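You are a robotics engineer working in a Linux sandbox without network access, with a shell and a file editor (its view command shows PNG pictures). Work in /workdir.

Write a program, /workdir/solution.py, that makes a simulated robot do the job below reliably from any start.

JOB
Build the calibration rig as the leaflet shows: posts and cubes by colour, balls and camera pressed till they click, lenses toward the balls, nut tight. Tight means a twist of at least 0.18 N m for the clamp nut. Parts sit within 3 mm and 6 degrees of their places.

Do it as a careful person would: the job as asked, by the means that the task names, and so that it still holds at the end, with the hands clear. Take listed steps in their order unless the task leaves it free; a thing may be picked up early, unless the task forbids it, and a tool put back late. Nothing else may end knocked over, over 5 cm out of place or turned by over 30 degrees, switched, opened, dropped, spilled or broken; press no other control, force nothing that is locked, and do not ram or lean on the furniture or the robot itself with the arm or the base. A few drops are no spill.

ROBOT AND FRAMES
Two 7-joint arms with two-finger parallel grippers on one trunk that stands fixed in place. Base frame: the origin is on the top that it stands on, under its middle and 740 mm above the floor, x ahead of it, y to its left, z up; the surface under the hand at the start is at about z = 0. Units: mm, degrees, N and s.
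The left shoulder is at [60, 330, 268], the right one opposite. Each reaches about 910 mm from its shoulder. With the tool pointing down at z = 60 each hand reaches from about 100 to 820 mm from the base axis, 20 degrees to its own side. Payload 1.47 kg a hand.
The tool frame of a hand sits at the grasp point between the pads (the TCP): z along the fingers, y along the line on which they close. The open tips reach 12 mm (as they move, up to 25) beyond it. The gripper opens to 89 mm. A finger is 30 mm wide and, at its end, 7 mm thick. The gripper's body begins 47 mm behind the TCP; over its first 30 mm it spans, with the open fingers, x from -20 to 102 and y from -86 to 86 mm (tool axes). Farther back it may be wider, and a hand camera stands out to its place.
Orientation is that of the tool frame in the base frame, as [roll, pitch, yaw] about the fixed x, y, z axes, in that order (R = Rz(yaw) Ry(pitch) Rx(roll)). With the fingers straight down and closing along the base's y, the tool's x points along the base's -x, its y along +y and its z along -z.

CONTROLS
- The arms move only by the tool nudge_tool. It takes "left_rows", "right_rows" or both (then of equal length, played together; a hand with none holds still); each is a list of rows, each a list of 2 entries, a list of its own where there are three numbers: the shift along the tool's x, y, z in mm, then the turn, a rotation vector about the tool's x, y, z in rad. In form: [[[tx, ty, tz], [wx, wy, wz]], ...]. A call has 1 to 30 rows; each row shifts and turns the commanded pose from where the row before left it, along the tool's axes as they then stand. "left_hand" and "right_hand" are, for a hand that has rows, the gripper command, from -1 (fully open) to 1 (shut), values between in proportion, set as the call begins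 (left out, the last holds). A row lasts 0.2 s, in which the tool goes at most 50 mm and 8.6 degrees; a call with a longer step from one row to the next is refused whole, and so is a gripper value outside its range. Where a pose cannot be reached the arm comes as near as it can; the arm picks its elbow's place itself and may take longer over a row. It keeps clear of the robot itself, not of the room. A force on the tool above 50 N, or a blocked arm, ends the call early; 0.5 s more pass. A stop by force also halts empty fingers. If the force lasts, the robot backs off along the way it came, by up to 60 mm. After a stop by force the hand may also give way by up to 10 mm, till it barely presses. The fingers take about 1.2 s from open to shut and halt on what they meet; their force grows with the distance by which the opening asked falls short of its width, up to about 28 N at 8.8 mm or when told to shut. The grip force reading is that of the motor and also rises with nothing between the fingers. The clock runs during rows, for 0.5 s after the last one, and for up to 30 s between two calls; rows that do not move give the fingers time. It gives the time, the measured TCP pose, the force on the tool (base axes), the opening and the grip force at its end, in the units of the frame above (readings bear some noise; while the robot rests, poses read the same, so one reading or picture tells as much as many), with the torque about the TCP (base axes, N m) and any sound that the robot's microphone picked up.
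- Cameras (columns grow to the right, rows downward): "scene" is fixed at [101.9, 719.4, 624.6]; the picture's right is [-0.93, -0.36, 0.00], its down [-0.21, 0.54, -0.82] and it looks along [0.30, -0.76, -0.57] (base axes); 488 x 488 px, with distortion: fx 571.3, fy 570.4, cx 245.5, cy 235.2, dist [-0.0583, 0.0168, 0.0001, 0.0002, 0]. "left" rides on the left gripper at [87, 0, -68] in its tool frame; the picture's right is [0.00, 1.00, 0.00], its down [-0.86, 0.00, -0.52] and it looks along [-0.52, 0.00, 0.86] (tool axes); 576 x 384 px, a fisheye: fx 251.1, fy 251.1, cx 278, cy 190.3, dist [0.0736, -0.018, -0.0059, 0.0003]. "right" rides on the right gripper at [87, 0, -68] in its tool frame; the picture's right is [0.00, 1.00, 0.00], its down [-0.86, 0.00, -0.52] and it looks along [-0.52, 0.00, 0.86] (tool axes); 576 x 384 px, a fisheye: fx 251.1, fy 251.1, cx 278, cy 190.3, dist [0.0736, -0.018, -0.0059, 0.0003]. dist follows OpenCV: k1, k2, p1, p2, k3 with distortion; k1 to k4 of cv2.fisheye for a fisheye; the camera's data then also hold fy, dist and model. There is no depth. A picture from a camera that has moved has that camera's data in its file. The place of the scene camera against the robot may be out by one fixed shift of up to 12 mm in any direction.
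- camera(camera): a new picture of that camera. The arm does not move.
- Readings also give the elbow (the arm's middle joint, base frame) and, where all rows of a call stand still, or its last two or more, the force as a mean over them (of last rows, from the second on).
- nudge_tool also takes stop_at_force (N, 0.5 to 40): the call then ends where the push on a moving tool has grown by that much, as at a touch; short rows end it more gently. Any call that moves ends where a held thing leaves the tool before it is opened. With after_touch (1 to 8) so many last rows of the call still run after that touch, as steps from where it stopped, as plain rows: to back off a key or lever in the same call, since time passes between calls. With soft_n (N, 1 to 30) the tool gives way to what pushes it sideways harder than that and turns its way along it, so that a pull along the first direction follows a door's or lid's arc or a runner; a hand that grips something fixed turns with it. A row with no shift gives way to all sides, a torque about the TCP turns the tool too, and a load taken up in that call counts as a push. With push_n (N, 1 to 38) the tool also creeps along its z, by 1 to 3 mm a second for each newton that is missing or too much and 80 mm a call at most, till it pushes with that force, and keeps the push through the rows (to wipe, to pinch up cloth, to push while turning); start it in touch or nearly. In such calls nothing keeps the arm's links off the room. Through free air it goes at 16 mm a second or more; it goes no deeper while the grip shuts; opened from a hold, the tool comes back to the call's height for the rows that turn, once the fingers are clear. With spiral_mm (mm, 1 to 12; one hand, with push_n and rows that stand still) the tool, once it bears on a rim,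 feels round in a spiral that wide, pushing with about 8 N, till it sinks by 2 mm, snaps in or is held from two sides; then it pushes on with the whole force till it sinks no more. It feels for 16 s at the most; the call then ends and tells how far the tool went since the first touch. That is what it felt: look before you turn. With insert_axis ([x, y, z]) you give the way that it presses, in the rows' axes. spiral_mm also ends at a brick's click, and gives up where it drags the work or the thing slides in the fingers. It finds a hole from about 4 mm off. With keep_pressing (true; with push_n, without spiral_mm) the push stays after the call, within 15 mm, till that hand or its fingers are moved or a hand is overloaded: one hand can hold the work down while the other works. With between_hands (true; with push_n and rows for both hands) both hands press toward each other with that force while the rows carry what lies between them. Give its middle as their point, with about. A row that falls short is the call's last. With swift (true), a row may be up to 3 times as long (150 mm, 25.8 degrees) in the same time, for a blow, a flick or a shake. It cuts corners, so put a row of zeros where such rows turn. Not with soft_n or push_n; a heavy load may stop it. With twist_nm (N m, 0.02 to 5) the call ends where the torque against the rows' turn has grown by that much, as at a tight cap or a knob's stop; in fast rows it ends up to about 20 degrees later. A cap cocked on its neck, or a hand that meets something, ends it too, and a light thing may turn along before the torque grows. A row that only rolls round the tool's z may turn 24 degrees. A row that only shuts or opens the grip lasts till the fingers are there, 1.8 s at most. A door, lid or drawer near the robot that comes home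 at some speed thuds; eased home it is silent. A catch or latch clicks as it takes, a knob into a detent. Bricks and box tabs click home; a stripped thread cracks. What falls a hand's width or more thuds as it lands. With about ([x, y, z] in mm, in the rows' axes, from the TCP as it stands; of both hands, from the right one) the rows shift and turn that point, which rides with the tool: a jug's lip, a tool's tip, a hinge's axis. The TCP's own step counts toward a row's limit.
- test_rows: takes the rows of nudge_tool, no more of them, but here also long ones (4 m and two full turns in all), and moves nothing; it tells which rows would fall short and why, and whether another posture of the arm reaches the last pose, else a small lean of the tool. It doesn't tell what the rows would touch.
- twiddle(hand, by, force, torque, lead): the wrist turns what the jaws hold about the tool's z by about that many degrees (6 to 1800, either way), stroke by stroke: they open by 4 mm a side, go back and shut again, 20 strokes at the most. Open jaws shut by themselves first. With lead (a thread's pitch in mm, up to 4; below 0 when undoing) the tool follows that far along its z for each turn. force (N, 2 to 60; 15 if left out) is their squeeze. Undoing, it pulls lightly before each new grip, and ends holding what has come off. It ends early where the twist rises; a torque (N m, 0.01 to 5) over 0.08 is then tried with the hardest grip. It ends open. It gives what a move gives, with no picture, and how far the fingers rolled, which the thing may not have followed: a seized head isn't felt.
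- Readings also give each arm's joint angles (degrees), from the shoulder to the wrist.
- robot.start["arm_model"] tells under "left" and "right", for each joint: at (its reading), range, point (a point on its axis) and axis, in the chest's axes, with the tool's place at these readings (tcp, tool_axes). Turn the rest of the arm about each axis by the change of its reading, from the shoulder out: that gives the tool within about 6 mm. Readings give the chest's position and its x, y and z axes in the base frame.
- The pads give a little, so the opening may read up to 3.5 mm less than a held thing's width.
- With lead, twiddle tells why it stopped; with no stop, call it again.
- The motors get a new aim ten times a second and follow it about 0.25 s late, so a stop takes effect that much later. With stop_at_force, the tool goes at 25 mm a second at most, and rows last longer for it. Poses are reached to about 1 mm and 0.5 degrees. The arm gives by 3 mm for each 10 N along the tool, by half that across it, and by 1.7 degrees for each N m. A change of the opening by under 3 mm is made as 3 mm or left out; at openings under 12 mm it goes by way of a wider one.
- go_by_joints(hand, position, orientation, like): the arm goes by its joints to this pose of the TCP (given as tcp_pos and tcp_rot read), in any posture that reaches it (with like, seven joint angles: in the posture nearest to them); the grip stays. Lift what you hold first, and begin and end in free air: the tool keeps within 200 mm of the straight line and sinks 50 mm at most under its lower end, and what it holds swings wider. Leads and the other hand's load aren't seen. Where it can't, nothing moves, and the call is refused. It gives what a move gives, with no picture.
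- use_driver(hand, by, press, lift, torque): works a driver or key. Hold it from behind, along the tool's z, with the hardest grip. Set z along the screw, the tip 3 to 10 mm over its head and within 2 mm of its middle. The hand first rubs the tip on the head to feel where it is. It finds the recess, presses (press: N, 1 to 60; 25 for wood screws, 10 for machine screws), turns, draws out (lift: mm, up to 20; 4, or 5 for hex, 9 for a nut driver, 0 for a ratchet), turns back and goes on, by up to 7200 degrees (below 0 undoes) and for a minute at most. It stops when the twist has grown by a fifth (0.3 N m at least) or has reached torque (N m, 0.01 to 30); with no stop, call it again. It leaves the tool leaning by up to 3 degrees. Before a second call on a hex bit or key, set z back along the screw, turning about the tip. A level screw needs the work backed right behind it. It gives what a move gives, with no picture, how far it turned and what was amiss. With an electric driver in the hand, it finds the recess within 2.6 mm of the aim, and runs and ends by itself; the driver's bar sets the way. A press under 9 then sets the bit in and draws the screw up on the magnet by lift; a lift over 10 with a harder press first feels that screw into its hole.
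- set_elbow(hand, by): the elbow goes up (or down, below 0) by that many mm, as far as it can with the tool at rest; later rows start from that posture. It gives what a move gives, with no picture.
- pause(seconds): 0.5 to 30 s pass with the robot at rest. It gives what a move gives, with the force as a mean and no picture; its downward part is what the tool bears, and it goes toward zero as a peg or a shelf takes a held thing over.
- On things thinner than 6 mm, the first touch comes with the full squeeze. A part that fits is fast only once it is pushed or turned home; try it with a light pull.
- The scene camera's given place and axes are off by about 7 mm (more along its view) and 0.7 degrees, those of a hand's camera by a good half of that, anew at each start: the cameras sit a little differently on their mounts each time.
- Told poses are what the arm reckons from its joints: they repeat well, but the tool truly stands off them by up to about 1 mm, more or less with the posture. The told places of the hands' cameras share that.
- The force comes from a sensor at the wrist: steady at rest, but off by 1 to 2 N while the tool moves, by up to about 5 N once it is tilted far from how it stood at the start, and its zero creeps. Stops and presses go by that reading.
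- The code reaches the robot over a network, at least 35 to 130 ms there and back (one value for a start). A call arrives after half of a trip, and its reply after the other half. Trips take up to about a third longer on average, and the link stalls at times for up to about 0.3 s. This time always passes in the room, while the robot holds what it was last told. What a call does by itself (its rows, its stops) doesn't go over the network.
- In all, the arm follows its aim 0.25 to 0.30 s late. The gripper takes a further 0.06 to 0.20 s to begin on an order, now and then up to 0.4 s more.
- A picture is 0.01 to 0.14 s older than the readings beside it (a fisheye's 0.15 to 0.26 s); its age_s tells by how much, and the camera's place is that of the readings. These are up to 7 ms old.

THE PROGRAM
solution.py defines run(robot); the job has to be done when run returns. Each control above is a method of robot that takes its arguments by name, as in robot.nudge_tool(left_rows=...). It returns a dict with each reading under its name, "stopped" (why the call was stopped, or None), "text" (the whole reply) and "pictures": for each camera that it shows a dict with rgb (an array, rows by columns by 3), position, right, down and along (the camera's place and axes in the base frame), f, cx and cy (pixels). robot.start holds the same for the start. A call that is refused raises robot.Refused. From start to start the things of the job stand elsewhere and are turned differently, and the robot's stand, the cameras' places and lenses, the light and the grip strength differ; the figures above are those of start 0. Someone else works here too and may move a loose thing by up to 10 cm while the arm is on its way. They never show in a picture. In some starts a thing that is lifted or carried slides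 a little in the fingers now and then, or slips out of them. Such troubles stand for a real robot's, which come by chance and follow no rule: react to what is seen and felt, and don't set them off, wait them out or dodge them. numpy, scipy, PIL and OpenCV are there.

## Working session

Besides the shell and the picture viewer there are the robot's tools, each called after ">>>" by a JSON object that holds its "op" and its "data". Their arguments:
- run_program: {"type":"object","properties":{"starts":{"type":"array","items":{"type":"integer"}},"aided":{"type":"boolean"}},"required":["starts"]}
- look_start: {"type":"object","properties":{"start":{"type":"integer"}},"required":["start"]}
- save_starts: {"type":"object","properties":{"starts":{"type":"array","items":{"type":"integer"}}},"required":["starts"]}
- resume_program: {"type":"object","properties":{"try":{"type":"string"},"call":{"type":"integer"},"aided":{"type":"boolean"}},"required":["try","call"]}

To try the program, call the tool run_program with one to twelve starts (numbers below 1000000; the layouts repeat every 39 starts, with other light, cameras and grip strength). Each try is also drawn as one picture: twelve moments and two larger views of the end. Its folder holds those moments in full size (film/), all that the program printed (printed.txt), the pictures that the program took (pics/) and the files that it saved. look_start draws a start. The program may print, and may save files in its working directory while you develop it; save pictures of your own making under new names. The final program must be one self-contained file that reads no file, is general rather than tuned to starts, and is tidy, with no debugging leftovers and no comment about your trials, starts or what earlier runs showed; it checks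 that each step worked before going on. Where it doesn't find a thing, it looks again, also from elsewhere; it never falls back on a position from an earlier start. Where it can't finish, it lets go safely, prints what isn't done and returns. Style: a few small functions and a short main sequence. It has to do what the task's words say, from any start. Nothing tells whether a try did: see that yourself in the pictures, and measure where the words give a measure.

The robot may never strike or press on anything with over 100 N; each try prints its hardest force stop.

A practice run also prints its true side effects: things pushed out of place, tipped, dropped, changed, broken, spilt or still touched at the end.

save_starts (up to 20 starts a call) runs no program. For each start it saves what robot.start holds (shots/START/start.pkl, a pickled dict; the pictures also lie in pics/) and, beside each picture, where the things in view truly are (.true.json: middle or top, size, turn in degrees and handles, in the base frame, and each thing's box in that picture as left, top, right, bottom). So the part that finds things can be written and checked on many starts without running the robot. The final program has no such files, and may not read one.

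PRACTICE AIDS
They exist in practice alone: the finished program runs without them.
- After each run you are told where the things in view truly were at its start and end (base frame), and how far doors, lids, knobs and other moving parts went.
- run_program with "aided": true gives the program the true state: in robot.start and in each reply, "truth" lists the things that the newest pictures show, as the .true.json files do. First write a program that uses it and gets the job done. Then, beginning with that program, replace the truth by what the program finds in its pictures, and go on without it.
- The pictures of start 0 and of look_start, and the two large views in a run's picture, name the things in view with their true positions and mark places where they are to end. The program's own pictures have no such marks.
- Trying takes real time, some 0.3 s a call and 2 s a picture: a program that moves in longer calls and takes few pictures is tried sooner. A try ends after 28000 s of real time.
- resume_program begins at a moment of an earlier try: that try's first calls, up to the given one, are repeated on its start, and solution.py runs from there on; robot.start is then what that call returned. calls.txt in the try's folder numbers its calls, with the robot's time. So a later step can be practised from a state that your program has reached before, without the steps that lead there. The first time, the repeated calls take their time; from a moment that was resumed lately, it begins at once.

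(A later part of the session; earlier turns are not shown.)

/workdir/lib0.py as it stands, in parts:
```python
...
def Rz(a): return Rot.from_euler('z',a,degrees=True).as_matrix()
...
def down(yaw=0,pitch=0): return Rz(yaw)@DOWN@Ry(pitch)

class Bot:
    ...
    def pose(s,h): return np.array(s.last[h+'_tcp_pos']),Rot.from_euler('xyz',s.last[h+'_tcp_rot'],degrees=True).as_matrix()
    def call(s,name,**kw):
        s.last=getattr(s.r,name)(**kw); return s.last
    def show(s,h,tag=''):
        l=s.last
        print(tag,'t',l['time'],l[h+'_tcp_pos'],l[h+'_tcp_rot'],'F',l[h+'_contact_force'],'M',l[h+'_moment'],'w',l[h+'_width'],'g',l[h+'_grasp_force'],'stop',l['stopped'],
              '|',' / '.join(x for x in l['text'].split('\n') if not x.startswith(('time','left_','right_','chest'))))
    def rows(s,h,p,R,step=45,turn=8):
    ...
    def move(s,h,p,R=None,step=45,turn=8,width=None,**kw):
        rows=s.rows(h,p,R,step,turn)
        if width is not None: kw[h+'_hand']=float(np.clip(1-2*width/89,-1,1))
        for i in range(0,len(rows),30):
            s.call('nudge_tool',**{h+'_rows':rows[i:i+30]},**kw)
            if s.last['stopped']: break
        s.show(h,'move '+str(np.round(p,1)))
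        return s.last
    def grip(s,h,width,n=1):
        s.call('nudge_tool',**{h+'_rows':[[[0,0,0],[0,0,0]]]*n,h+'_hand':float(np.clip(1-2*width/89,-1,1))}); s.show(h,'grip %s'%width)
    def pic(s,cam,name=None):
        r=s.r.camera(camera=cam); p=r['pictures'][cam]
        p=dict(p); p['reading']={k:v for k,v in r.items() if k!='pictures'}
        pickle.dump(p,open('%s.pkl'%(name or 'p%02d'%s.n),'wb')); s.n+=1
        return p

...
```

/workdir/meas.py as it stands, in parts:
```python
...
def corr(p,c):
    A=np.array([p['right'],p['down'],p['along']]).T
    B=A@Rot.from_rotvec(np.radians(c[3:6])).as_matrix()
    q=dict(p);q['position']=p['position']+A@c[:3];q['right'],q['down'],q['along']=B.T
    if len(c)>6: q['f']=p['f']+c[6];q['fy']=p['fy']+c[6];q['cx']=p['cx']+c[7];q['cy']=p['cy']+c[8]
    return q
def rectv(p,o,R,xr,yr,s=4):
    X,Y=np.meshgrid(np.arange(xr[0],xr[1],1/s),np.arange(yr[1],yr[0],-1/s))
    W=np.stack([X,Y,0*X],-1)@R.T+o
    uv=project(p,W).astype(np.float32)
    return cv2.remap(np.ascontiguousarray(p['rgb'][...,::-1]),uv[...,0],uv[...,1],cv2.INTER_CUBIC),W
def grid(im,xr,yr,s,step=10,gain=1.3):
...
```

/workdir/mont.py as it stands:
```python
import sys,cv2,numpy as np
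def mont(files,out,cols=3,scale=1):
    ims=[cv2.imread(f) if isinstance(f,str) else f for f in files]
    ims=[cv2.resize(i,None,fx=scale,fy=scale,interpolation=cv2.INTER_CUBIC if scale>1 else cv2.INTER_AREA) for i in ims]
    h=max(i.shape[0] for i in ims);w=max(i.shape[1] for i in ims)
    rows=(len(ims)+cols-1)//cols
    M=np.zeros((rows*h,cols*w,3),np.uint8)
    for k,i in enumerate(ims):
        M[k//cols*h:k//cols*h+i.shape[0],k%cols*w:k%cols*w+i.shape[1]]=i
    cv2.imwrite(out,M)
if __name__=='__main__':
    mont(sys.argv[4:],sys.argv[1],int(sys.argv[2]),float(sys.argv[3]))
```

View /workdir/tmp/a.png

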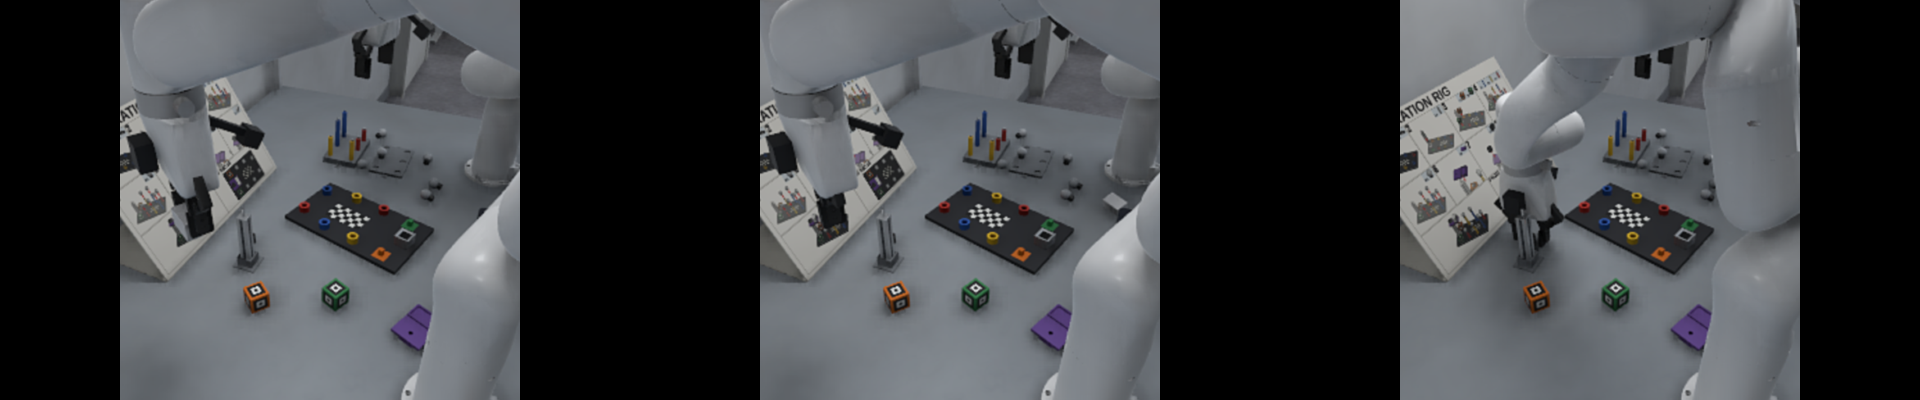

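```bash
cd /workdir; python3 - <<'E'
s=open('lib0.py').read()
s=s.replace("'chest'))))","'chest','left joints','right joints','stopped in'))))")
open('lib0.py','w').write(s)
E
cat > e3.py <<'E'
def shot(b,h,cam=None):
    b.call('pause',seconds=0.5); b.pic(cam or h); pickle.dump({k:v for k,v in b.last.items() if k!='pictures'},open('r%02d.pkl'%(b.n-1),'wb'))
def run(robot):
    b=Bot(robot); h='left'
    b.move(h,[330,300,250],down(90))
    b.move('right',[300,-100,330],down(-90)); b.move('right',[300,-100,330],down(-180)); b.move('right',[300,-100,330],down(-270));b.move('right',[330,0,300],down(90,-80))
    for yaw,w in ((90,89),(90,24),(180,24),(180,0),(270,50)):
        b.move(h,[330,170,140],down(yaw),width=w);b.call('pause',seconds=1); shot(b,h,'right')
    for name,p,yaw,z,w in (('cube',[274,199],155,38,34),('nut',[481,118],180,26,27),('bracket',[127,208],246,30,56)):
        R=down(yaw)
        if name=='bracket': R=down(yaw-180,-30);p=[130,215];z=30
        if name=='nut': R=down(90);z=32
        b.move(h,[300,200,250],down(170))
        b.move(h,[*p,250],R,width=89)
        b.move(h,[*p,70],R,width=w+22)
        b.move(h,[*p,z],R,stop_at_force=8); b.grip(h,0); shot(b,h)
        p0,R0=b.pose(h)
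        b.move(h,[*p,250],R)
        b.move(h,[330,170,280],down(170))
        b.move(h,[330,100,330],down(270,20)); shot(b,h,'right')
        b.move(h,[330,100,280],down(270,-30)); shot(b,h,'right')
        b.move(h,[330,130,230],down(270))
        b.move(h,[330,130,230],down(180)); shot(b,h,'right')
        b.move(h,[330,200,300],down(170))
        b.move(h,[*p,250],R)
        b.move(h,p0+[0,0,10],R0);b.move(h,p0,R0,stop_at_force=4);b.grip(h,w+22);b.move(h,[*p,250],R)
E
cat lib0.py e3.py > solution.py
```

```text
(no output)
```

>>> {"op": "run_program", "data": {"starts": [0]}}

```text
start 0: the program ran to its end; ended at 152 s after 100 calls; force stops 0; side effects: none; picture: runs/007_start0/film.png
truly, at the start (base frame, mm): rig base middle [300.0, -13.0, 17.0], turned -16.0 degrees; red post middle [392.0, -342.0, 29.0], turned -90.0 degrees; yellow post middle [392.0, -238.0, 39.0], turned -90.0 degrees; blue post middle [448.0, -290.0, 49.0], turned -90.0 degrees; red post middle [392.0, -290.0, 29.0], turned -90.0 degrees; blue post middle [448.0, -342.0, 49.0], turned -90.0 degrees; yellow post middle [448.0, -238.0, 39.0], turned -90.0 degrees; green tag cube middle [274.0, 199.0, 17.0], turned -115.0 degrees; orange tag cube middle [396.0, 254.0, 17.0], turned -39.0 degrees; camera mast middle [460.0, 170.0, 66.0], turned -90.0 degrees; camera bracket middle [127.0, 208.0, 9.0], turned -114.0 degrees; marker ball middle [186.0, -163.0, 11.0], turned 66.0 degrees; marker ball middle [177.0, -215.0, 11.0], turned 77.0 degrees; marker ball middle [216.0, -321.0, 11.0], turned 2.0 degrees; marker ball middle [362.0, -236.0, 11.0], turned -21.0 degrees; marker ball middle [328.0, -290.0, 19.0], turned -90.0 degrees
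truly, at the end (base frame, mm): rig base middle [300.0, -13.0, 17.0], turned -16.0 degrees; red post middle [392.0, -342.0, 29.0], turned -90.0 degrees; yellow post middle [392.0, -238.0, 39.0], turned -90.0 degrees; blue post middle [448.0, -290.0, 49.0], turned -90.0 degrees; red post middle [392.0, -290.0, 29.0], turned -90.0 degrees; blue post middle [448.0, -342.0, 49.0], turned -90.0 degrees; yellow post middle [448.0, -238.0, 39.0], turned -90.0 degrees; green tag cube middle [275.0, 199.0, 17.0], turned -115.0 degrees; orange tag cube middle [396.0, 254.0, 17.0], turned -39.0 degrees; camera mast middle [460.0, 170.0, 66.0], turned -90.0 degrees; camera bracket middle [128.0, 207.0, 9.0], turned -114.0 degrees; marker ball middle [186.0, -163.0, 11.0], turned 66.0 degrees; marker ball middle [177.0, -215.0, 11.0], turned 77.0 degrees; marker ball middle [362.0, -236.0, 11.0], turned -21.0 degrees; marker ball middle [328.0, -290.0, 19.0], turned -90.0 degrees; marker ball middle [361.0, -406.0, 11.0], turned -31.0 degrees
```

```bash
cd /workdir; D=$(ls -d runs/* | tail -1); grep -v "stop None | $" $D/log.txt | cut -c1-330; python3 - $D <<'E'
from meas import *
import glob,sys
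P=[pickle.load(open(f,'rb')) for f in sorted(glob.glob(sys.argv[1]+'/p*.pkl'))]
Rd=[pickle.load(open(f,'rb')) for f in sorted(glob.glob(sys.argv[1]+'/r*.pkl'))]
x=pickle.load(open('cal0.pkl','rb'))
def im(p): return np.ascontiguousarray(np.clip((p['rgb'][::-1,::-1,::-1]/255)**.7*300,0,255).astype(np.uint8))
mont([im(p)[:300,130:450] for p in P[5:]],'tmp/a.png',4,1.4)
o=[]
for i in range(5):
    r=Rd[i];R=Rot.from_euler('xyz',r['left_tcp_rot'],degrees=True).as_matrix()
    a=R[:,0] if i in (2,3) else R[:,1]
    v,_=rectv(corr(P[i],x[11:]),np.array(r['left_tcp_pos']),np.stack([a,-R[:,2],a],1),(-110,130),(-40,200),2.5)
    o.append(grid(v,(-110,130),(-40,200),2.5,20,1.6))
mont(o,'tmp/b.png',3,1)
E
```

```text
move [ 300 -100  330] t 5.4 [344.0, -217.2, 308.1] [-180.0, 0.3, 118.7] F [0.4, -0.3, 0.0] M [0.04, 0.06, 0.0] w 88.9 g 0.1 stop None | right hand out of reach, approached as far as the arm can: row 9 (row 9: the arm would meet the robot's body; short by 28.0 mm and 6.0 degrees)
move [ 300 -100  330] t 6.3 [344.1, -217.2, 308.3] [180.0, 0.1, 118.7] F [0.3, -0.2, 0.0] M [0.04, 0.05, 0.0] w 88.9 g 0.0 stop None | right hand out of reach, approached as far as the arm can: row 1 (row 1: the arm would meet the robot's body; short by 9.0 mm and 8.0 degrees)
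move [330   0 300] t 12.5 [314.5, -50.1, 314.9] [179.5, 39.8, -90.4] F [1.1, -0.3, 0.3] M [0.01, 0.11, 0.08] w 88.9 g 0.1 stop None | right hand out of reach, approached as far as the arm can: row 6 (row 6: the arm would meet the robot's body; short by 11.0 mm and 8.0 degrees)
move [274.9 198.9  37.5] t 67.5 [275.9, 198.7, 41.0] [180.0, -0.1, -24.9] F [0.0, 0.3, 1.0] M [-0.06, 0.03, 0.01] w 33.8 g 27.9 stop stopped in row 1 (left hand): the force on the tool changed by as much as was asked; the commanded pose now lies on the row's line, as far along as the tool got | 
move [130.2 214.3  30.6] t 149.3 [130.5, 213.6, 32.5] [-179.9, 29.2, -113.9] F [1.1, 1.0, -1.4] M [-0.06, 0.11, 0.06] w 56.2 g 27.2 stop stopped in row 1 (left hand): the force on the tool changed by as much as was asked; the commanded pose now lies on the row's line, as far along as the tool got | 
```

View /workdir/tmp/a.png

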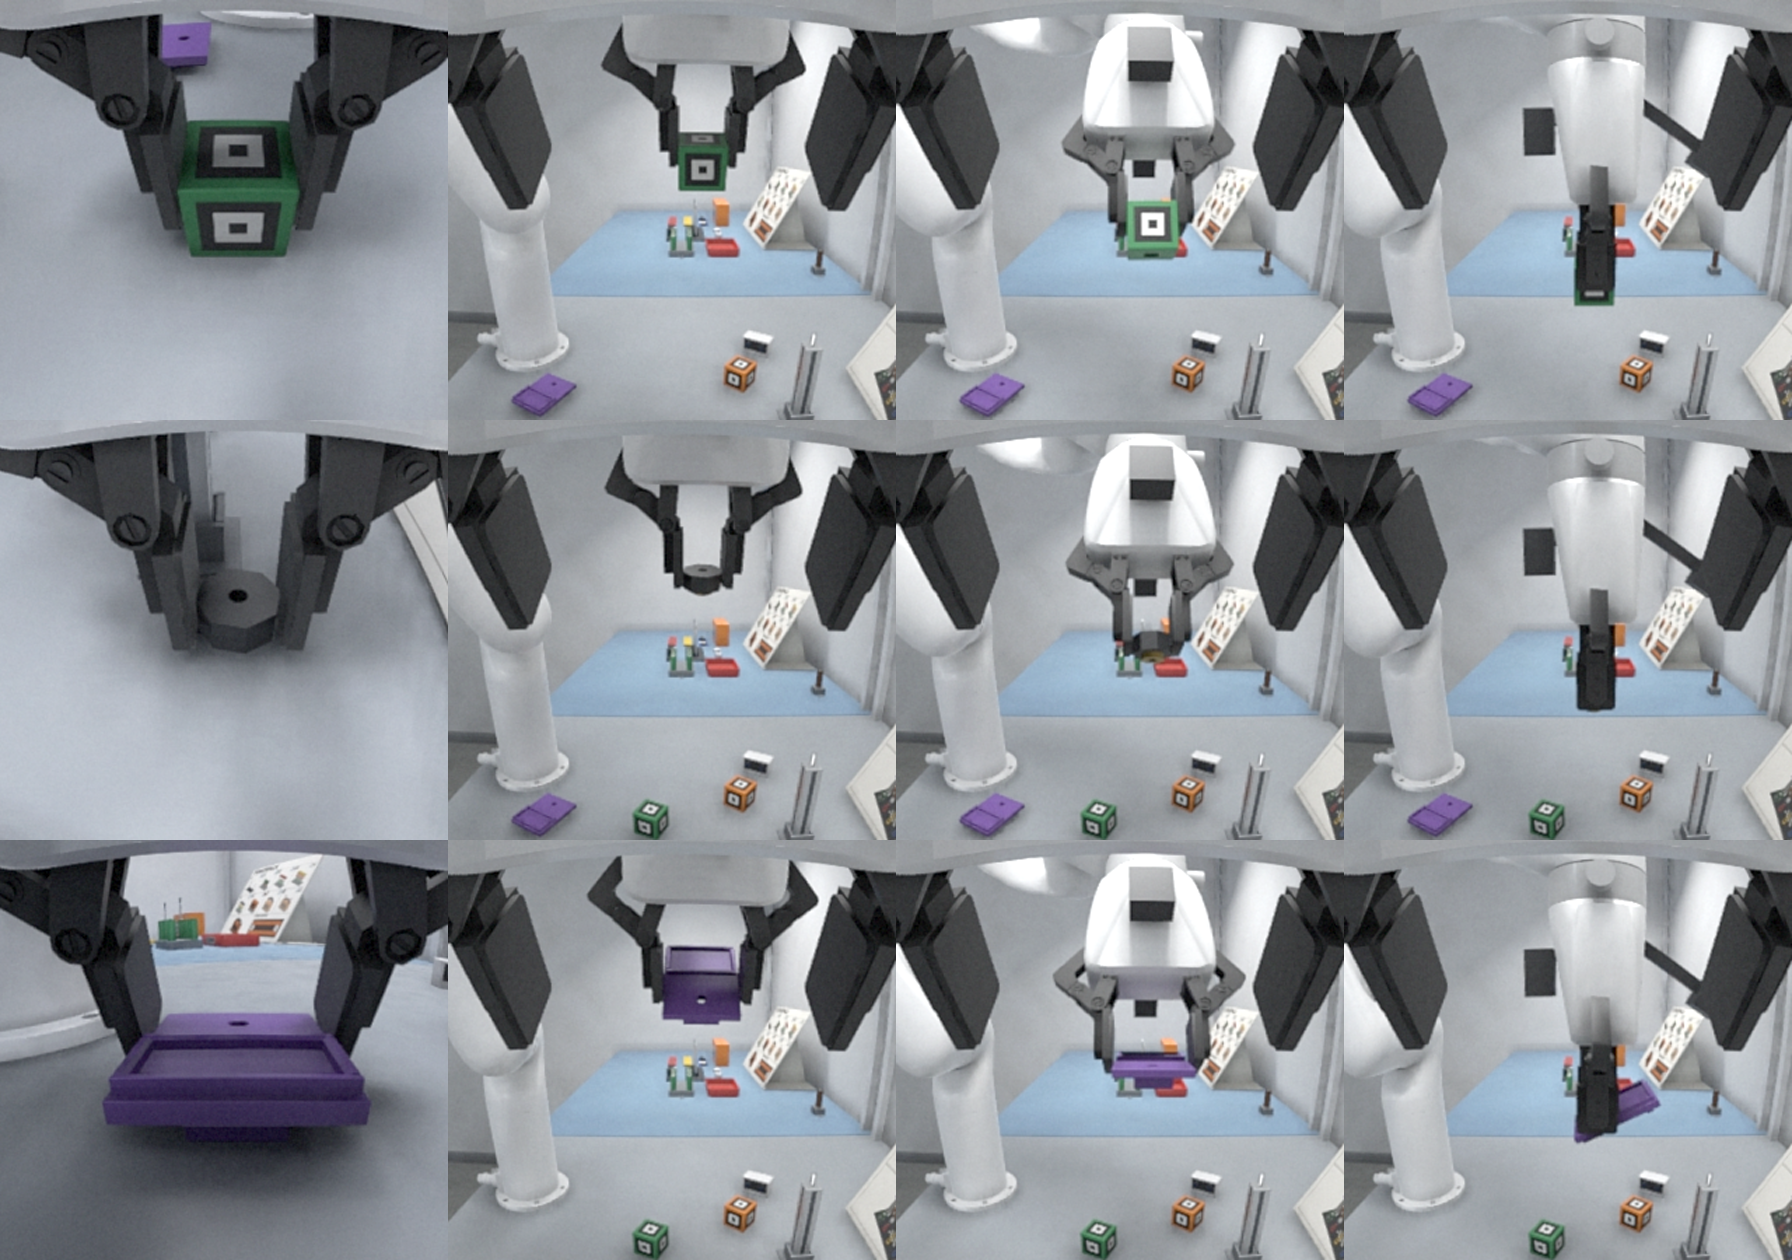

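View /workdir/tmp/b.png

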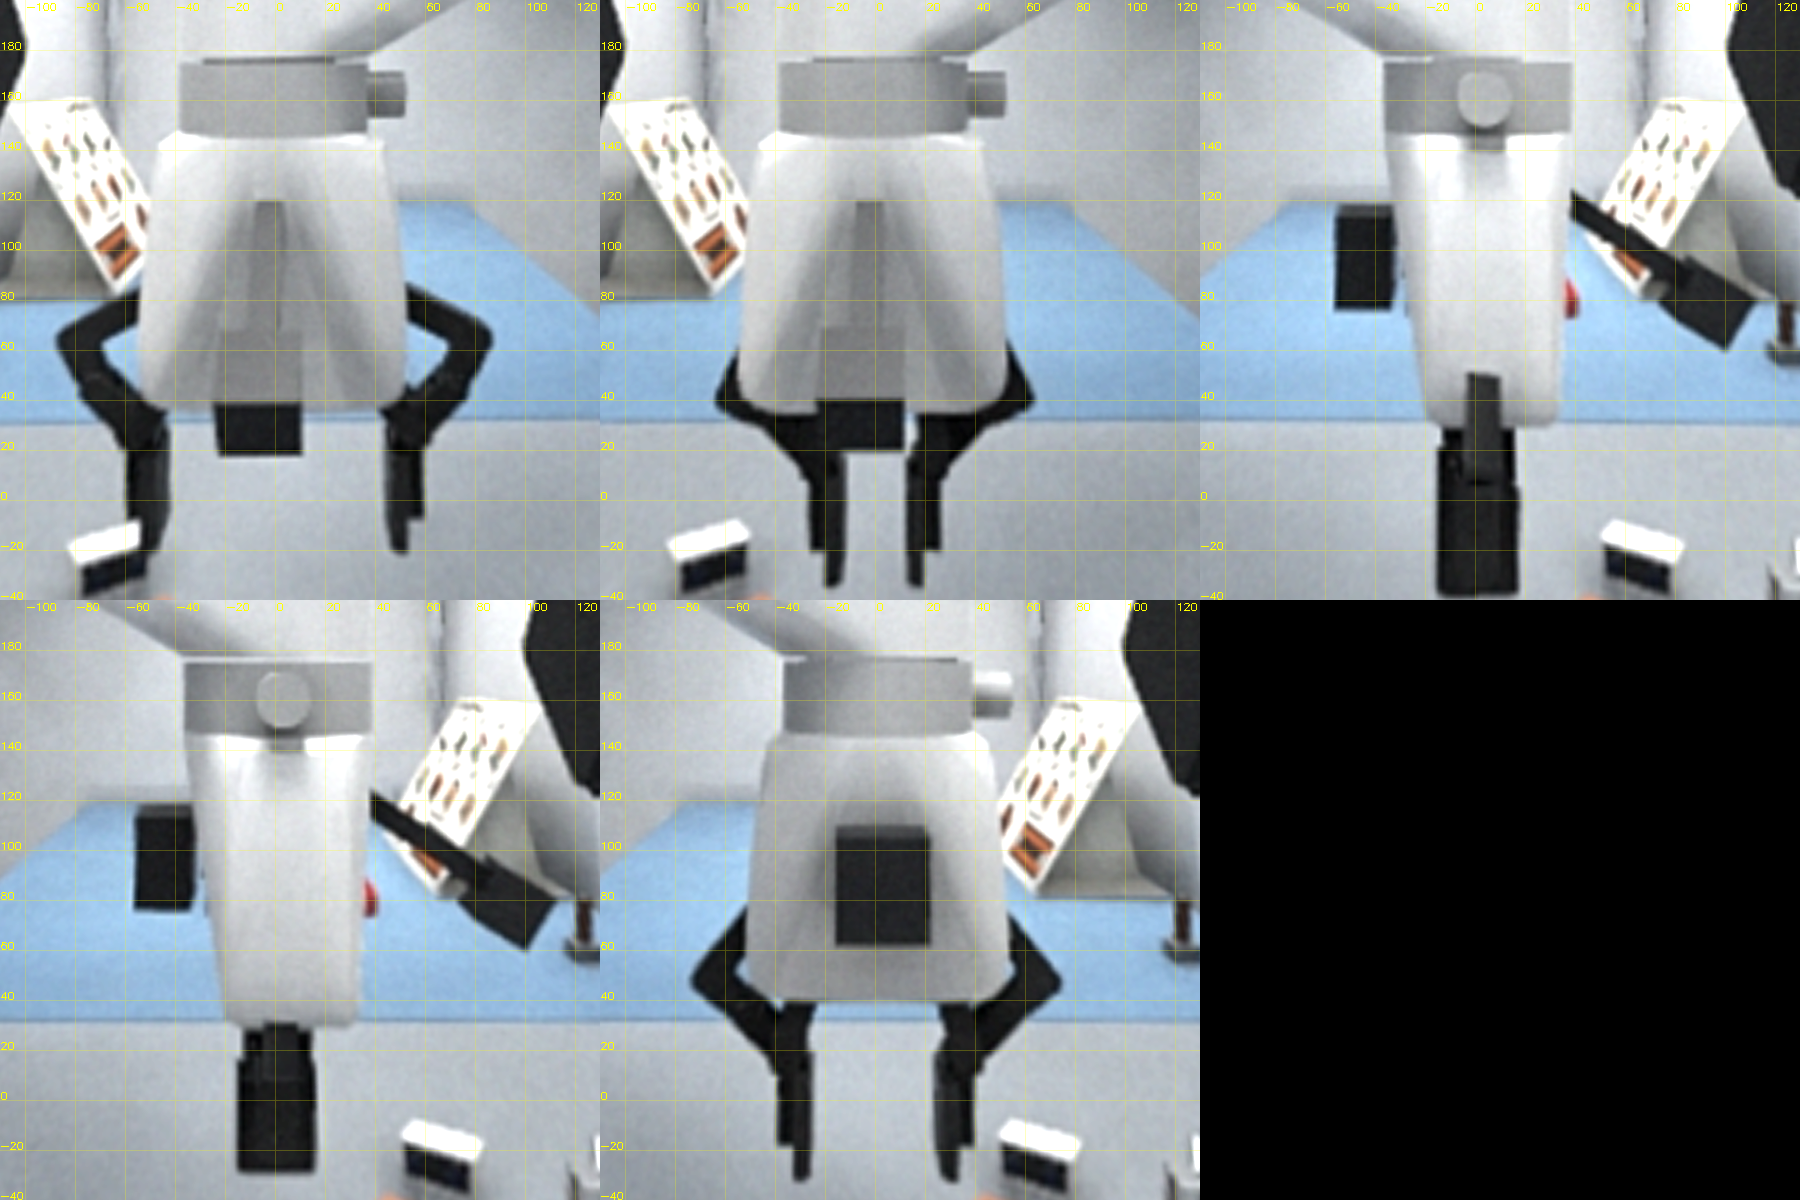

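```bash
cd /workdir; cat > e4lib.py <<'E'
def shot(b,h,cam=None):
    b.call('pause',seconds=0.5); b.pic(cam or h); pickle.dump({k:v for k,v in b.last.items() if k!='pictures'},open('r%02d.pkl'%(b.n-1),'wb'))
BY=-16.4
def B(x,y,z): return Rz(BY)@[x,y,z]+[300.42,-13.15,0]
STILL=[[0,0,0],[0,0,0]]
def fine(b,h,p,R,**k):
    b.move(h,p,R,**k); b.move(h,p,R)
def pick(b,h,p,R,w,top=200):
    b.move(h,[p[0],p[1],top],R,width=w)
    b.move(h,np.array(p)+[0,0,30],R); b.move(h,p,R,stop_at_force=8); b.grip(h,0); shot(b,h)
    q,Q=b.pose(h)
    b.move(h,q+[0,0,40],R,step=10); b.move(h,[p[0],p[1],top],R)
    return Q.T@(q-p)
def insert(b,h,p,R,depth,off=np.zeros(3),top=200,push=12,spiral=4,w=40):
    p=np.array(p)+R@off
    b.move(h,[p[0],p[1],top],R)
    fine(b,h,p+[0,0,depth+3],R); shot(b,h)
    b.call('nudge_tool',**{h+'_rows':[STILL]*5},push_n=push,spiral_mm=spiral,insert_axis=(R.T@[0,0,-1]).tolist()); b.show(h,'SPIRAL to %s'%p.round(1))
    shot(b,h);b.show(h,'after')
    if w:
        b.grip(h,w); b.move(h,[p[0],p[1],top],R)
E
cat > e4.py <<'E'
def run(robot):
    b=Bot(robot); h='left'
    b.move(h,[400,170,250],down(90))
    b.move(h,[460,220,170],down(90));shot(b,h)
    o=pick(b,h,[460,170,105],down(90),45)
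    insert(b,h,B(-108,0,112),down(90+BY),24,o*[1,0,1])
    b.move(h,[274,199,200],down(150))
    o=pick(b,h,[274,199,38],down(155,-15),55)
    insert(b,h,B(-90,-56,48),down(90+BY,-15),14,o*[1,0,1],w=50)
    b.move(h,[330,300,250],down(90))
    h='right'
    b.move(h,[400,-300,200],down(-90))
    for p,t,L in (((392,-290),(-25,-58),52),((392,-238),(45,-58),72),((448,-290),(114.5,-40),92)):
        o=pick(b,h,[*p,L-5],down(-90),35,160)
        insert(b,h,B(*t,L+2),down(-90),14,o*[1,0,1],160,w=30)
    o=pick(b,h,[328,-290,37],down(-90),45,160)
    insert(b,h,B(45,-58,82-7+34),down(-90),7,o*[1,0,1],160,push=30)
E
cat lib0.py e4lib.py e4.py > solution.py
cat > v.py <<'E'
from meas import *
import glob,sys
D=sorted(glob.glob('runs/*'))[-1] if sys.argv[1]=='-' else glob.glob('runs/'+sys.argv[1]+'*')[0]
P=[pickle.load(open(f,'rb')) for f in sorted(glob.glob(D+'/p*.pkl'))]
idx=[int(a) for a in sys.argv[2:]] or range(len(P))
def im(p): return np.ascontiguousarray(np.clip((p['rgb'][::-1,::-1,::-1]/255)**.7*280,0,255).astype(np.uint8))
mont([im(P[i])[20:280,165:425] for i in idx],'tmp/a.png',5,1.3)
E
```

```text
(no output)
```

>>> {"op": "run_program", "data": {"starts": [0]}}

```text
start 0: the program ran to its end; ended at 200 s after 115 calls; force stops 0; side effects: none; picture: runs/008_start0/film.png
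truly, at the start (base frame, mm): rig base middle [300.0, -13.0, 17.0], turned -16.0 degrees; red post middle [392.0, -342.0, 29.0], turned -90.0 degrees; yellow post middle [392.0, -238.0, 39.0], turned -90.0 degrees; blue post middle [448.0, -290.0, 49.0], turned -90.0 degrees; red post middle [392.0, -290.0, 29.0], turned -90.0 degrees; blue post middle [448.0, -342.0, 49.0], turned -90.0 degrees; yellow post middle [448.0, -238.0, 39.0], turned -90.0 degrees; green tag cube middle [274.0, 199.0, 17.0], turned -115.0 degrees; orange tag cube middle [396.0, 254.0, 17.0], turned -39.0 degrees; camera mast middle [460.0, 170.0, 66.0], turned -90.0 degrees; camera bracket middle [127.0, 208.0, 9.0], turned -114.0 degrees; marker ball middle [186.0, -163.0, 11.0], turned 66.0 degrees; marker ball middle [177.0, -215.0, 11.0], turned 77.0 degrees; marker ball middle [216.0, -321.0, 11.0], turned 2.0 degrees; marker ball middle [362.0, -236.0, 11.0], turned -21.0 degrees; marker ball middle [328.0, -290.0, 19.0], turned -90.0 degrees
truly, at the end (base frame, mm): rig base middle [300.0, -12.0, 17.0], turned -17.0 degrees; red post middle [392.0, -342.0, 29.0], turned -90.0 degrees; yellow post middle [392.0, -238.0, 39.0], turned -90.0 degrees; blue post middle [448.0, -290.0, 49.0], turned -90.0 degrees; red post middle [392.0, -290.0, 29.0], turned -90.0 degrees; blue post middle [448.0, -342.0, 49.0], turned -90.0 degrees; yellow post middle [448.0, -238.0, 39.0], turned -90.0 degrees; green tag cube middle [197.0, -39.0, 29.0], turned 162.0 degrees; orange tag cube middle [396.0, 254.0, 17.0], turned -39.0 degrees; camera mast middle [197.0, 20.0, 75.0], turned -107.0 degrees; camera bracket middle [127.0, 208.0, 9.0], turned -114.0 degrees; marker ball middle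 [186.0, -163.0, 11.0], turned 66.0 degrees; marker ball middle [177.0, -215.0, 11.0], turned 77.0 degrees; marker ball middle [216.0, -321.0, 11.0], turned 2.0 degrees; marker ball middle [362.0, -236.0, 11.0], turned -21.0 degrees; marker ball middle [328.0, -290.0, 19.0], turned -90.0 degrees
```

```bash
cd /workdir; D=$(ls -d runs/* | tail -1); grep -v "^move.*stop None | $" $D/log.txt | grep -v "^grip [1-9]" | cut -c1-420; python3 v.py - 0 1 2 3 5 6 7 8 9 12 15 16 17 18
```

```text
grip 0 t 11.4 [459.9, 170.5, 105.8] [179.9, 0.0, -90.0] F [-0.1, -0.1, -0.1] M [0.02, 0.01, 0.0] w 20.2 g 28.1 stop None | 
SPIRAL to [197.   17.8 112.8] t 40.8 [197.1, 17.6, 115.9] [179.7, -0.2, -106.2] F [-2.2, 1.3, 7.9] M [-0.03, 0.07, -0.01] w 20.2 g 28.1 stop None | the left tool went since the first touch: [0.4, 0.4, -0.5]
after t 41.9 [197.4, 17.8, 115.9] [179.7, -0.2, -106.3] F [-2.4, 0.5, 7.7] M [-0.07, 0.19, -0.01] w 20.2 g 27.8 stop None | 
grip 0 t 53.0 [274.6, 199.7, 37.9] [-180.0, 14.5, -24.7] F [0.0, 0.6, 0.5] M [-0.08, -0.01, 0.03] w 33.8 g 27.9 stop None | 
SPIRAL to [198.2 -41.7  47.9] t 81.5 [197.5, -38.6, 49.5] [180.0, 14.8, -107.6] F [-0.9, -0.6, 9.0] M [0.1, 0.14, 0.05] w 33.8 g 28.2 stop None | the left tool went since the first touch: [-1.0, 2.8, -0.3]
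after t 82.6 [197.5, -38.6, 49.5] [180.0, 14.8, -107.6] F [-0.9, -0.4, 9.0] M [0.1, 0.14, 0.04] w 33.8 g 27.9 stop None | 
move [ 400 -300  200] t 91.5 [410.0, -345.1, 216.7] [-179.9, 0.2, 114.0] F [0.1, -0.1, 0.0] M [0.01, 0.03, 0.0] w 88.9 g 0.0 stop None | right hand out of reach, approached as far as the arm can: row 9 (row 9: joint 2, 7 at its end (1 is at the shoulder); short by 3.0 mm and 1.0 degrees)
move [ 392 -290  160] t 93.0 [408.4, -344.6, 216.7] [-179.9, 0.0, 114.0] F [0.4, 0.1, 0.2] M [-0.01, 0.07, 0.0] w 35.3 g 0.1 stop None | right hand out of reach, approached as far as the arm can: row 1 (row 1: joint 2, 7 at its end (1 is at the shoulder); short by 20.0 mm and 6.0 degrees)
move [ 392 -290   77] t 93.8 [408.5, -344.6, 216.7] [-179.9, 0.0, 114.0] F [0.2, 0.3, 0.1] M [-0.04, 0.03, 0.0] w 35.3 g 0.1 stop None | right hand out of reach, approached as far as the arm can: row 1 (row 1: joint 2, 7 at its end (1 is at the shoulder); short by 37.0 mm and 6.0 degrees)
move [ 392 -290   47] t 94.7 [407.8, -345.0, 215.7] [-179.9, -0.5, 113.5] F [0.0, 0.1, 0.2] M [-0.01, 0.01, 0.0] w 35.3 g 0.1 stop None | right hand out of reach, approached as far as the arm can: row 1 (row 1: joint 2, 7 at its end (1 is at the shoulder); short by 44.0 mm and 6.0 degrees)
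grip 0 t 96.1 [407.8, -345.0, 215.7] [-179.9, -0.5, 113.5] F [0.1, 0.0, 0.1] M [-0.01, 0.01, 0.0] w 0.0 g 21.1 stop None | 
move [ 407.9 -344.9  255.7] t 98.1 [406.7, -345.6, 217.6] [180.0, -0.5, 113.0] F [0.2, -0.1, 0.0] M [0.01, 0.03, 0.0] w 0.0 g 21.1 stop None | right hand out of reach, approached as far as the arm can: row 1 (row 1: joint 2, 7 at its end (1 is at the shoulder); short by 8.0 mm and 5.0 degrees)
move [ 392 -290  160] t 98.9 [406.7, -345.6, 217.5] [-179.9, -0.5, 113.0] F [0.2, 0.1, 0.0] M [-0.01, 0.03, -0.01] w 0.0 g 21.8 stop None | right hand out of reach, approached as far as the arm can: row 1 (row 1: joint 2, 7 at its end (1 is at the shoulder); short by 27.0 mm and 8.0 degrees)
move [ 260.1 -116.9  160. ] t 99.7 [403.8, -343.4, 217.4] [180.0, -0.5, 113.0] F [0.3, 0.0, 0.1] M [0.0, 0.05, 0.0] w 0.0 g 21.8 stop None | right hand out of reach, approached as far as the arm can: row 1 (row 1: joint 2, 7 at its end (1 is at the shoulder); short by 37.0 mm and 3.0 degrees)
move [ 260.1 -116.9  240.2] t 100.6 [401.2, -340.8, 217.9] [-179.7, -0.7, 112.8] F [-0.2, 0.1, 0.2] M [-0.01, -0.02, 0.0] w 0.0 g 21.3 stop None | right hand out of reach, approached as far as the arm can: row 1 (row 1: joint 2, 7 at its end (1 is at the shoulder); short by 41.0 mm and 4.0 degrees)
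move [ 260.1 -116.9  240.2] t 101.4 [397.9, -337.7, 218.7] [-179.8, -0.7, 112.8] F [-0.1, -0.3, 0.1] M [0.05, -0.01, 0.0] w 0.0 g 21.3 stop None | right hand out of reach, approached as far as the arm can: row 1 (row 1: joint 2, 7 at its end (1 is at the shoulder); short by 40.0 mm and 4.0 degrees)
SPIRAL to [ 260.1 -116.9  223.2] t 115.2 [397.1, -339.3, 215.8] [-179.8, -1.2, 112.8] F [0.2, 0.0, 0.1] M [0.01, 0.04, 0.0] w 0.0 g 21.3 stop None | right hand out of reach, approached as far as the arm can: row 2, 3, 4, 5 (row 2: joint 2, 7 at its end (1 is at the shoulder); short by 0.0 mm and 0.0 degrees)
after t 116.2 [397.1, -339.2, 215.8] [-179.8, -1.2, 112.8] F [0.3, 0.0, 0.1] M [0.0, 0.05, 0.0] w 0.0 g 21.5 stop None | 
move [ 260.1 -116.9  160. ] t 118.7 [397.1, -339.2, 215.8] [-179.8, -1.2, 112.8] F [0.3, -0.2, 0.1] M [0.03, 0.05, 0.0] w 29.9 g 0.0 stop None | right hand out of reach, approached as far as the arm can: row 1 (row 1: joint 2, 7 at its end (1 is at the shoulder); short by 45.0 mm and 4.0 degrees)
move [ 392 -238  160] t 120.1 [396.9, -338.0, 215.6] [-179.8, -1.2, 112.8] F [0.2, -0.2, 0.2] M [0.04, 0.04, 0.0] w 34.9 g 0.0 stop None | right hand out of reach, approached as far as the arm can: row 1 (row 1: joint 2, 7 at its end (1 is at the shoulder); short by 38.0 mm and 8.0 degrees)
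move [ 392 -238   97] t 120.9 [396.0, -338.4, 215.6] [-179.8, -1.2, 112.8] F [0.3, -0.1, 0.0] M [0.02, 0.05, 0.0] w 34.9 g 0.1 stop None | right hand out of reach, approached as far as the arm can: row 1 (row 1: joint 2, 7 at its end (1 is at the shoulder); short by 38.0 mm and 6.0 degrees)
move [ 392 -238   67] t 121.7 [395.8, -338.4, 214.5] [-179.8, -1.2, 112.8] F [0.3, 0.0, 0.0] M [0.01, 0.05, 0.01] w 34.9 g 0.0 stop None | right hand out of reach, approached as far as the arm can: row 1 (row 1: joint 2, 7 at its end (1 is at the shoulder); short by 44.0 mm and 6.0 degrees)
grip 0 t 123.2 [395.9, -338.4, 214.5] [-179.3, -1.2, 112.3] F [0.2, -0.2, 0.1] M [0.04, 0.04, 0.0] w 0.0 g 22.0 stop None | 
move [ 395.9 -338.4  254.5] t 125.1 [395.0, -338.7, 216.6] [-179.3, -1.2, 111.8] F [0.3, -0.2, 0.0] M [0.03, 0.06, 0.0] w 0.0 g 22.6 stop None | right hand out of reach, approached as far as the arm can: row 1 (row 1: joint 2, 7 at its end (1 is at the shoulder); short by 8.0 mm and 5.0 degrees)
move [ 392 -238  160] t 125.9 [394.9, -338.8, 216.5] [-179.3, -1.2, 111.8] F [0.2, -0.1, 0.0] M [0.02, 0.04, 0.0] w 0.0 g 22.4 stop None | right hand out of reach, approached as far as the arm can: row 1 (row 1: joint 2, 7 at its end (1 is at the shoulder); short by 38.0 mm and 7.0 degrees)
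move [ 327.2 -172.8  160. ] t 126.8 [393.1, -337.1, 216.5] [-179.4, -1.7, 111.8] F [-0.1, 0.0, 0.0] M [0.0, -0.02, 0.0] w 0.0 g 23.1 stop None | right hand out of reach, approached as far as the arm can: row 1 (row 1: joint 2, 7 at its end (1 is at the shoulder); short by 36.0 mm and 4.0 degrees)
move [ 327.2 -172.8  240. ] t 127.6 [391.6, -335.5, 217.6] [-179.3, -1.7, 111.8] F [0.2, -0.1, 0.3] M [0.02, 0.03, 0.0] w 0.0 g 22.6 stop None | right hand out of reach, approached as far as the arm can: row 1 (row 1: joint 2, 7 at its end (1 is at the shoulder); short by 42.0 mm and 5.0 degrees)
move [ 327.2 -172.8  240. ] t 128.4 [390.2, -333.9, 218.8] [-179.4, -1.7, 111.3] F [0.3, 0.0, 0.2] M [0.0, 0.05, 0.0] w 0.0 g 22.6 stop None | right hand out of reach, approached as far as the arm can: row 1 (row 1: joint 2, 7 at its end (1 is at the shoulder); short by 42.0 mm and 5.0 degrees)
SPIRAL to [ 327.2 -172.8  223. ] t 142.3 [389.3, -334.4, 215.6] [-179.4, -2.2, 111.8] F [0.2, 0.0, 0.3] M [0.0, 0.04, 0.0] w 0.0 g 22.6 stop None | right hand out of reach, approached as far as the arm can: row 2, 3, 4, 5 (row 2: joint 2, 7 at its end (1 is at the shoulder); short by 0.0 mm and 0.0 degrees)
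after t 143.4 [389.3, -334.4, 215.6] [-179.4, -2.2, 111.8] F [0.0, 0.0, 0.3] M [0.01, 0.0, 0.0] w 0.0 g 22.3 stop None | 
move [ 327.2 -172.8  160. ] t 145.8 [389.2, -334.4, 215.5] [-179.4, -2.2, 111.8] F [0.2, -0.2, 0.3] M [0.03, 0.02, 0.0] w 29.9 g 0.0 stop None | right hand out of reach, approached as far as the arm can: row 1 (row 1: joint 2, 7 at its end (1 is at the shoulder); short by 37.0 mm and 5.0 degrees)
move [ 448 -290  160] t 147.2 [389.2, -334.4, 215.5] [-179.4, -2.2, 111.8] F [0.2, 0.0, 0.3] M [0.0, 0.03, 0.0] w 34.9 g 0.1 stop None | right hand out of reach, approached as far as the arm can: row 1 (row 1: joint 2, 7 at its end (1 is at the shoulder); short by 31.0 mm and 7.0 degrees)
move [ 448 -290  117] t 148.1 [389.7, -335.4, 215.3] [-179.4, -2.2, 111.3] F [0.0, 0.1, 0.0] M [-0.02, 0.01, 0.0] w 34.9 g 0.1 stop None | right hand out of reach, approached as far as the arm can: row 1 (row 1: joint 2, 7 at its end (1 is at the shoulder); short by 41.0 mm and 7.0 degrees)
move [ 448 -290   87] t 148.9 [389.8, -335.3, 214.6] [-179.3, -2.2, 111.3] F [0.1, 0.3, 0.1] M [-0.05, 0.03, 0.0] w 34.9 g 0.1 stop None | right hand out of reach, approached as far as the arm can: row 1 (row 1: joint 2, 7 at its end (1 is at the shoulder); short by 37.0 mm and 5.0 degrees)
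grip 0 t 150.3 [389.8, -335.3, 214.5] [-179.3, -2.2, 111.3] F [0.2, 0.2, 0.1] M [-0.03, 0.04, 0.0] w 0.0 g 23.3 stop None | 
move [ 389.8 -335.3  254.5] t 152.3 [388.6, -335.5, 216.5] [-179.4, -2.2, 110.8] F [0.3, 0.0, 0.2] M [0.0, 0.04, 0.0] w 0.0 g 22.8 stop None | right hand out of reach, approached as far as the arm can: row 1 (row 1: joint 2, 7 at its end (1 is at the shoulder); short by 8.0 mm and 5.0 degrees)
move [ 448 -290  160] t 153.1 [389.1, -336.7, 216.4] [-179.3, -2.2, 110.8] F [0.1, 0.0, 0.2] M [-0.01, 0.03, 0.0] w 0.0 g 22.6 stop None | right hand out of reach, approached as far as the arm can: row 1 (row 1: joint 2, 7 at its end (1 is at the shoulder); short by 31.0 mm and 7.0 degrees)
move [ 399. -100.  160.] t 153.9 [389.0, -335.7, 216.5] [-178.8, -2.7, 110.8] F [0.1, 0.0, 0.2] M [0.0, 0.02, 0.0] w 0.0 g 22.1 stop None | right hand out of reach, approached as far as the arm can: row 1 (row 1: joint 2, 7 at its end (1 is at the shoulder); short by 40.0 mm and 3.0 degrees)
move [ 399.  -100.   238.5] t 154.8 [388.0, -334.1, 217.7] [-178.8, -2.6, 110.8] F [0.3, -0.2, 0.0] M [0.03, 0.05, 0.0] w 0.0 g 22.5 stop None | right hand out of reach, approached as far as the arm can: row 1 (row 1: joint 2, 7 at its end (1 is at the shoulder); short by 38.0 mm and 3.0 degrees)
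move [ 399.  -100.   238.5] t 155.6 [387.5, -331.9, 218.9] [-178.9, -2.7, 110.8] F [0.0, -0.2, 0.0] M [0.03, 0.0, 0.0] w 0.0 g 22.8 stop None | right hand out of reach, approached as far as the arm can: row 1 (row 1: joint 2, 7 at its end (1 is at the shoulder); short by 37.0 mm and 3.0 degrees)
SPIRAL to [ 399.  -100.   221.5] t 169.3 [386.5, -332.6, 215.4] [-178.8, -2.7, 110.8] F [0.3, 0.1, 0.3] M [-0.02, 0.05, 0.01] w 0.0 g 22.6 stop None | right hand out of reach, approached as far as the arm can: row 2, 3, 4, 5 (row 2: joint 2, 7 at its end (1 is at the shoulder); short by 0.0 mm and 0.0 degrees)
after t 170.4 [386.5, -332.6, 215.4] [-178.8, -2.7, 110.8] F [0.4, 0.1, 0.1] M [-0.02, 0.06, 0.0] w 0.0 g 22.8 stop None | 
move [ 399. -100.  160.] t 172.9 [386.8, -333.3, 215.4] [-178.8, -2.7, 110.8] F [0.4, 0.1, 0.1] M [-0.01, 0.06, 0.0] w 29.9 g 0.0 stop None | right hand out of reach, approached as far as the arm can: row 1 (row 1: joint 2, 7 at its end (1 is at the shoulder); short by 41.0 mm and 4.0 degrees)
move [ 328 -290  160] t 174.2 [385.5, -332.7, 215.3] [-178.8, -2.7, 110.8] F [0.3, 0.0, 0.3] M [0.01, 0.04, 0.0] w 44.6 g 0.0 stop None | right hand out of reach, approached as far as the arm can: row 1 (row 1: joint 2, 7 at its end (1 is at the shoulder); short by 30.0 mm and 7.0 degrees)
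move [ 328 -290   67] t 175.1 [384.5, -333.1, 214.1] [-178.8, -2.7, 110.8] F [0.3, 0.2, 0.2] M [-0.03, 0.04, 0.0] w 44.6 g 0.1 stop None | right hand out of reach, approached as far as the arm can: row 1 (row 1: joint 2, 7 at its end (1 is at the shoulder); short by 40.0 mm and 5.0 degrees)
move [ 328 -290   37] t 175.9 [383.6, -333.5, 213.2] [-178.8, -3.2, 110.3] F [0.3, 0.0, 0.3] M [0.01, 0.04, 0.0] w 44.6 g 0.1 stop None | right hand out of reach, approached as far as the arm can: row 1 (row 1: joint 2, 7 at its end (1 is at the shoulder); short by 37.0 mm and 4.0 degrees)
grip 0 t 177.7 [383.6, -333.4, 213.2] [-178.8, -3.2, 110.3] F [0.3, 0.2, 0.4] M [-0.03, 0.04, 0.01] w 0.0 g 22.9 stop None | 
move [ 383.6 -333.4  253.2] t 179.7 [382.6, -333.9, 216.4] [-178.9, -3.2, 109.8] F [0.3, 0.1, -0.1] M [-0.01, 0.05, 0.0] w 0.0 g 22.6 stop None | right hand out of reach, approached as far as the arm can: row 1 (row 1: joint 2, 7 at its end (1 is at the shoulder); short by 7.0 mm and 4.0 degrees)
move [ 328 -290  160] t 180.5 [381.9, -334.2, 216.2] [-178.8, -3.2, 109.8] F [0.3, 0.0, 0.0] M [0.01, 0.05, 0.0] w 0.0 g 23.1 stop None | right hand out of reach, approached as far as the arm can: row 1 (row 1: joint 2, 7 at its end (1 is at the shoulder); short by 29.0 mm and 7.0 degrees)
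move [ 327.2 -131.6  160. ] t 181.3 [381.3, -333.3, 216.1] [-178.8, -3.2, 109.8] F [0.1, -0.2, -0.4] M [0.04, 0.01, 0.0] w 0.0 g 22.9 stop None | right hand out of reach, approached as far as the arm can: row 1 (row 1: joint 2, 7 at its end (1 is at the shoulder); short by 43.0 mm and 4.0 degrees)
move [ 327.2 -131.6  299. ] t 182.1 [379.1, -330.3, 218.7] [-178.9, -3.1, 109.3] F [0.5, -0.1, -0.1] M [0.02, 0.07, 0.0] w 0.0 g 22.9 stop None | right hand out of reach, approached as far as the arm can: row 1 (row 1: joint 2, 7 at its end (1 is at the shoulder); short by 41.0 mm and 4.0 degrees)
move [ 327.2 -131.6  299. ] t 183.0 [378.0, -327.6, 220.5] [-178.8, -3.2, 109.2] F [0.1, 0.1, 0.0] M [-0.02, 0.02, 0.0] w 0.0 g 22.6 stop None | right hand out of reach, approached as far as the arm can: row 1 (row 1: joint 2, 7 at its end (1 is at the shoulder); short by 40.0 mm and 4.0 degrees)
SPIRAL to [ 327.2 -131.6  289. ] t 196.7 [377.0, -328.2, 218.5] [-178.8, -3.7, 109.3] F [0.0, -0.1, 0.0] M [0.02, 0.01, -0.01] w 0.0 g 22.9 stop None | right hand out of reach, approached as far as the arm can: row 2, 3, 4, 5 (row 2: joint 2, 7 at its end (1 is at the shoulder); short by 0.0 mm and 0.0 degrees)
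after t 197.8 [377.0, -328.2, 218.5] [-178.8, -3.7, 109.3] F [0.2, 0.0, 0.0] M [0.0, 0.02, 0.0] w 0.0 g 23.0 stop None | 
move [ 327.2 -131.6  160. ] t 200.2 [376.8, -328.0, 217.4] [-178.8, -3.7, 109.3] F [0.2, 0.1, 0.1] M [-0.02, 0.03, 0.0] w 40.0 g 0.0 stop None | right hand out of reach, approached as far as the arm can: row 1 (row 1: joint 2, 7 at its end (1 is at the shoulder); short by 43.0 mm and 4.0 degrees)
```

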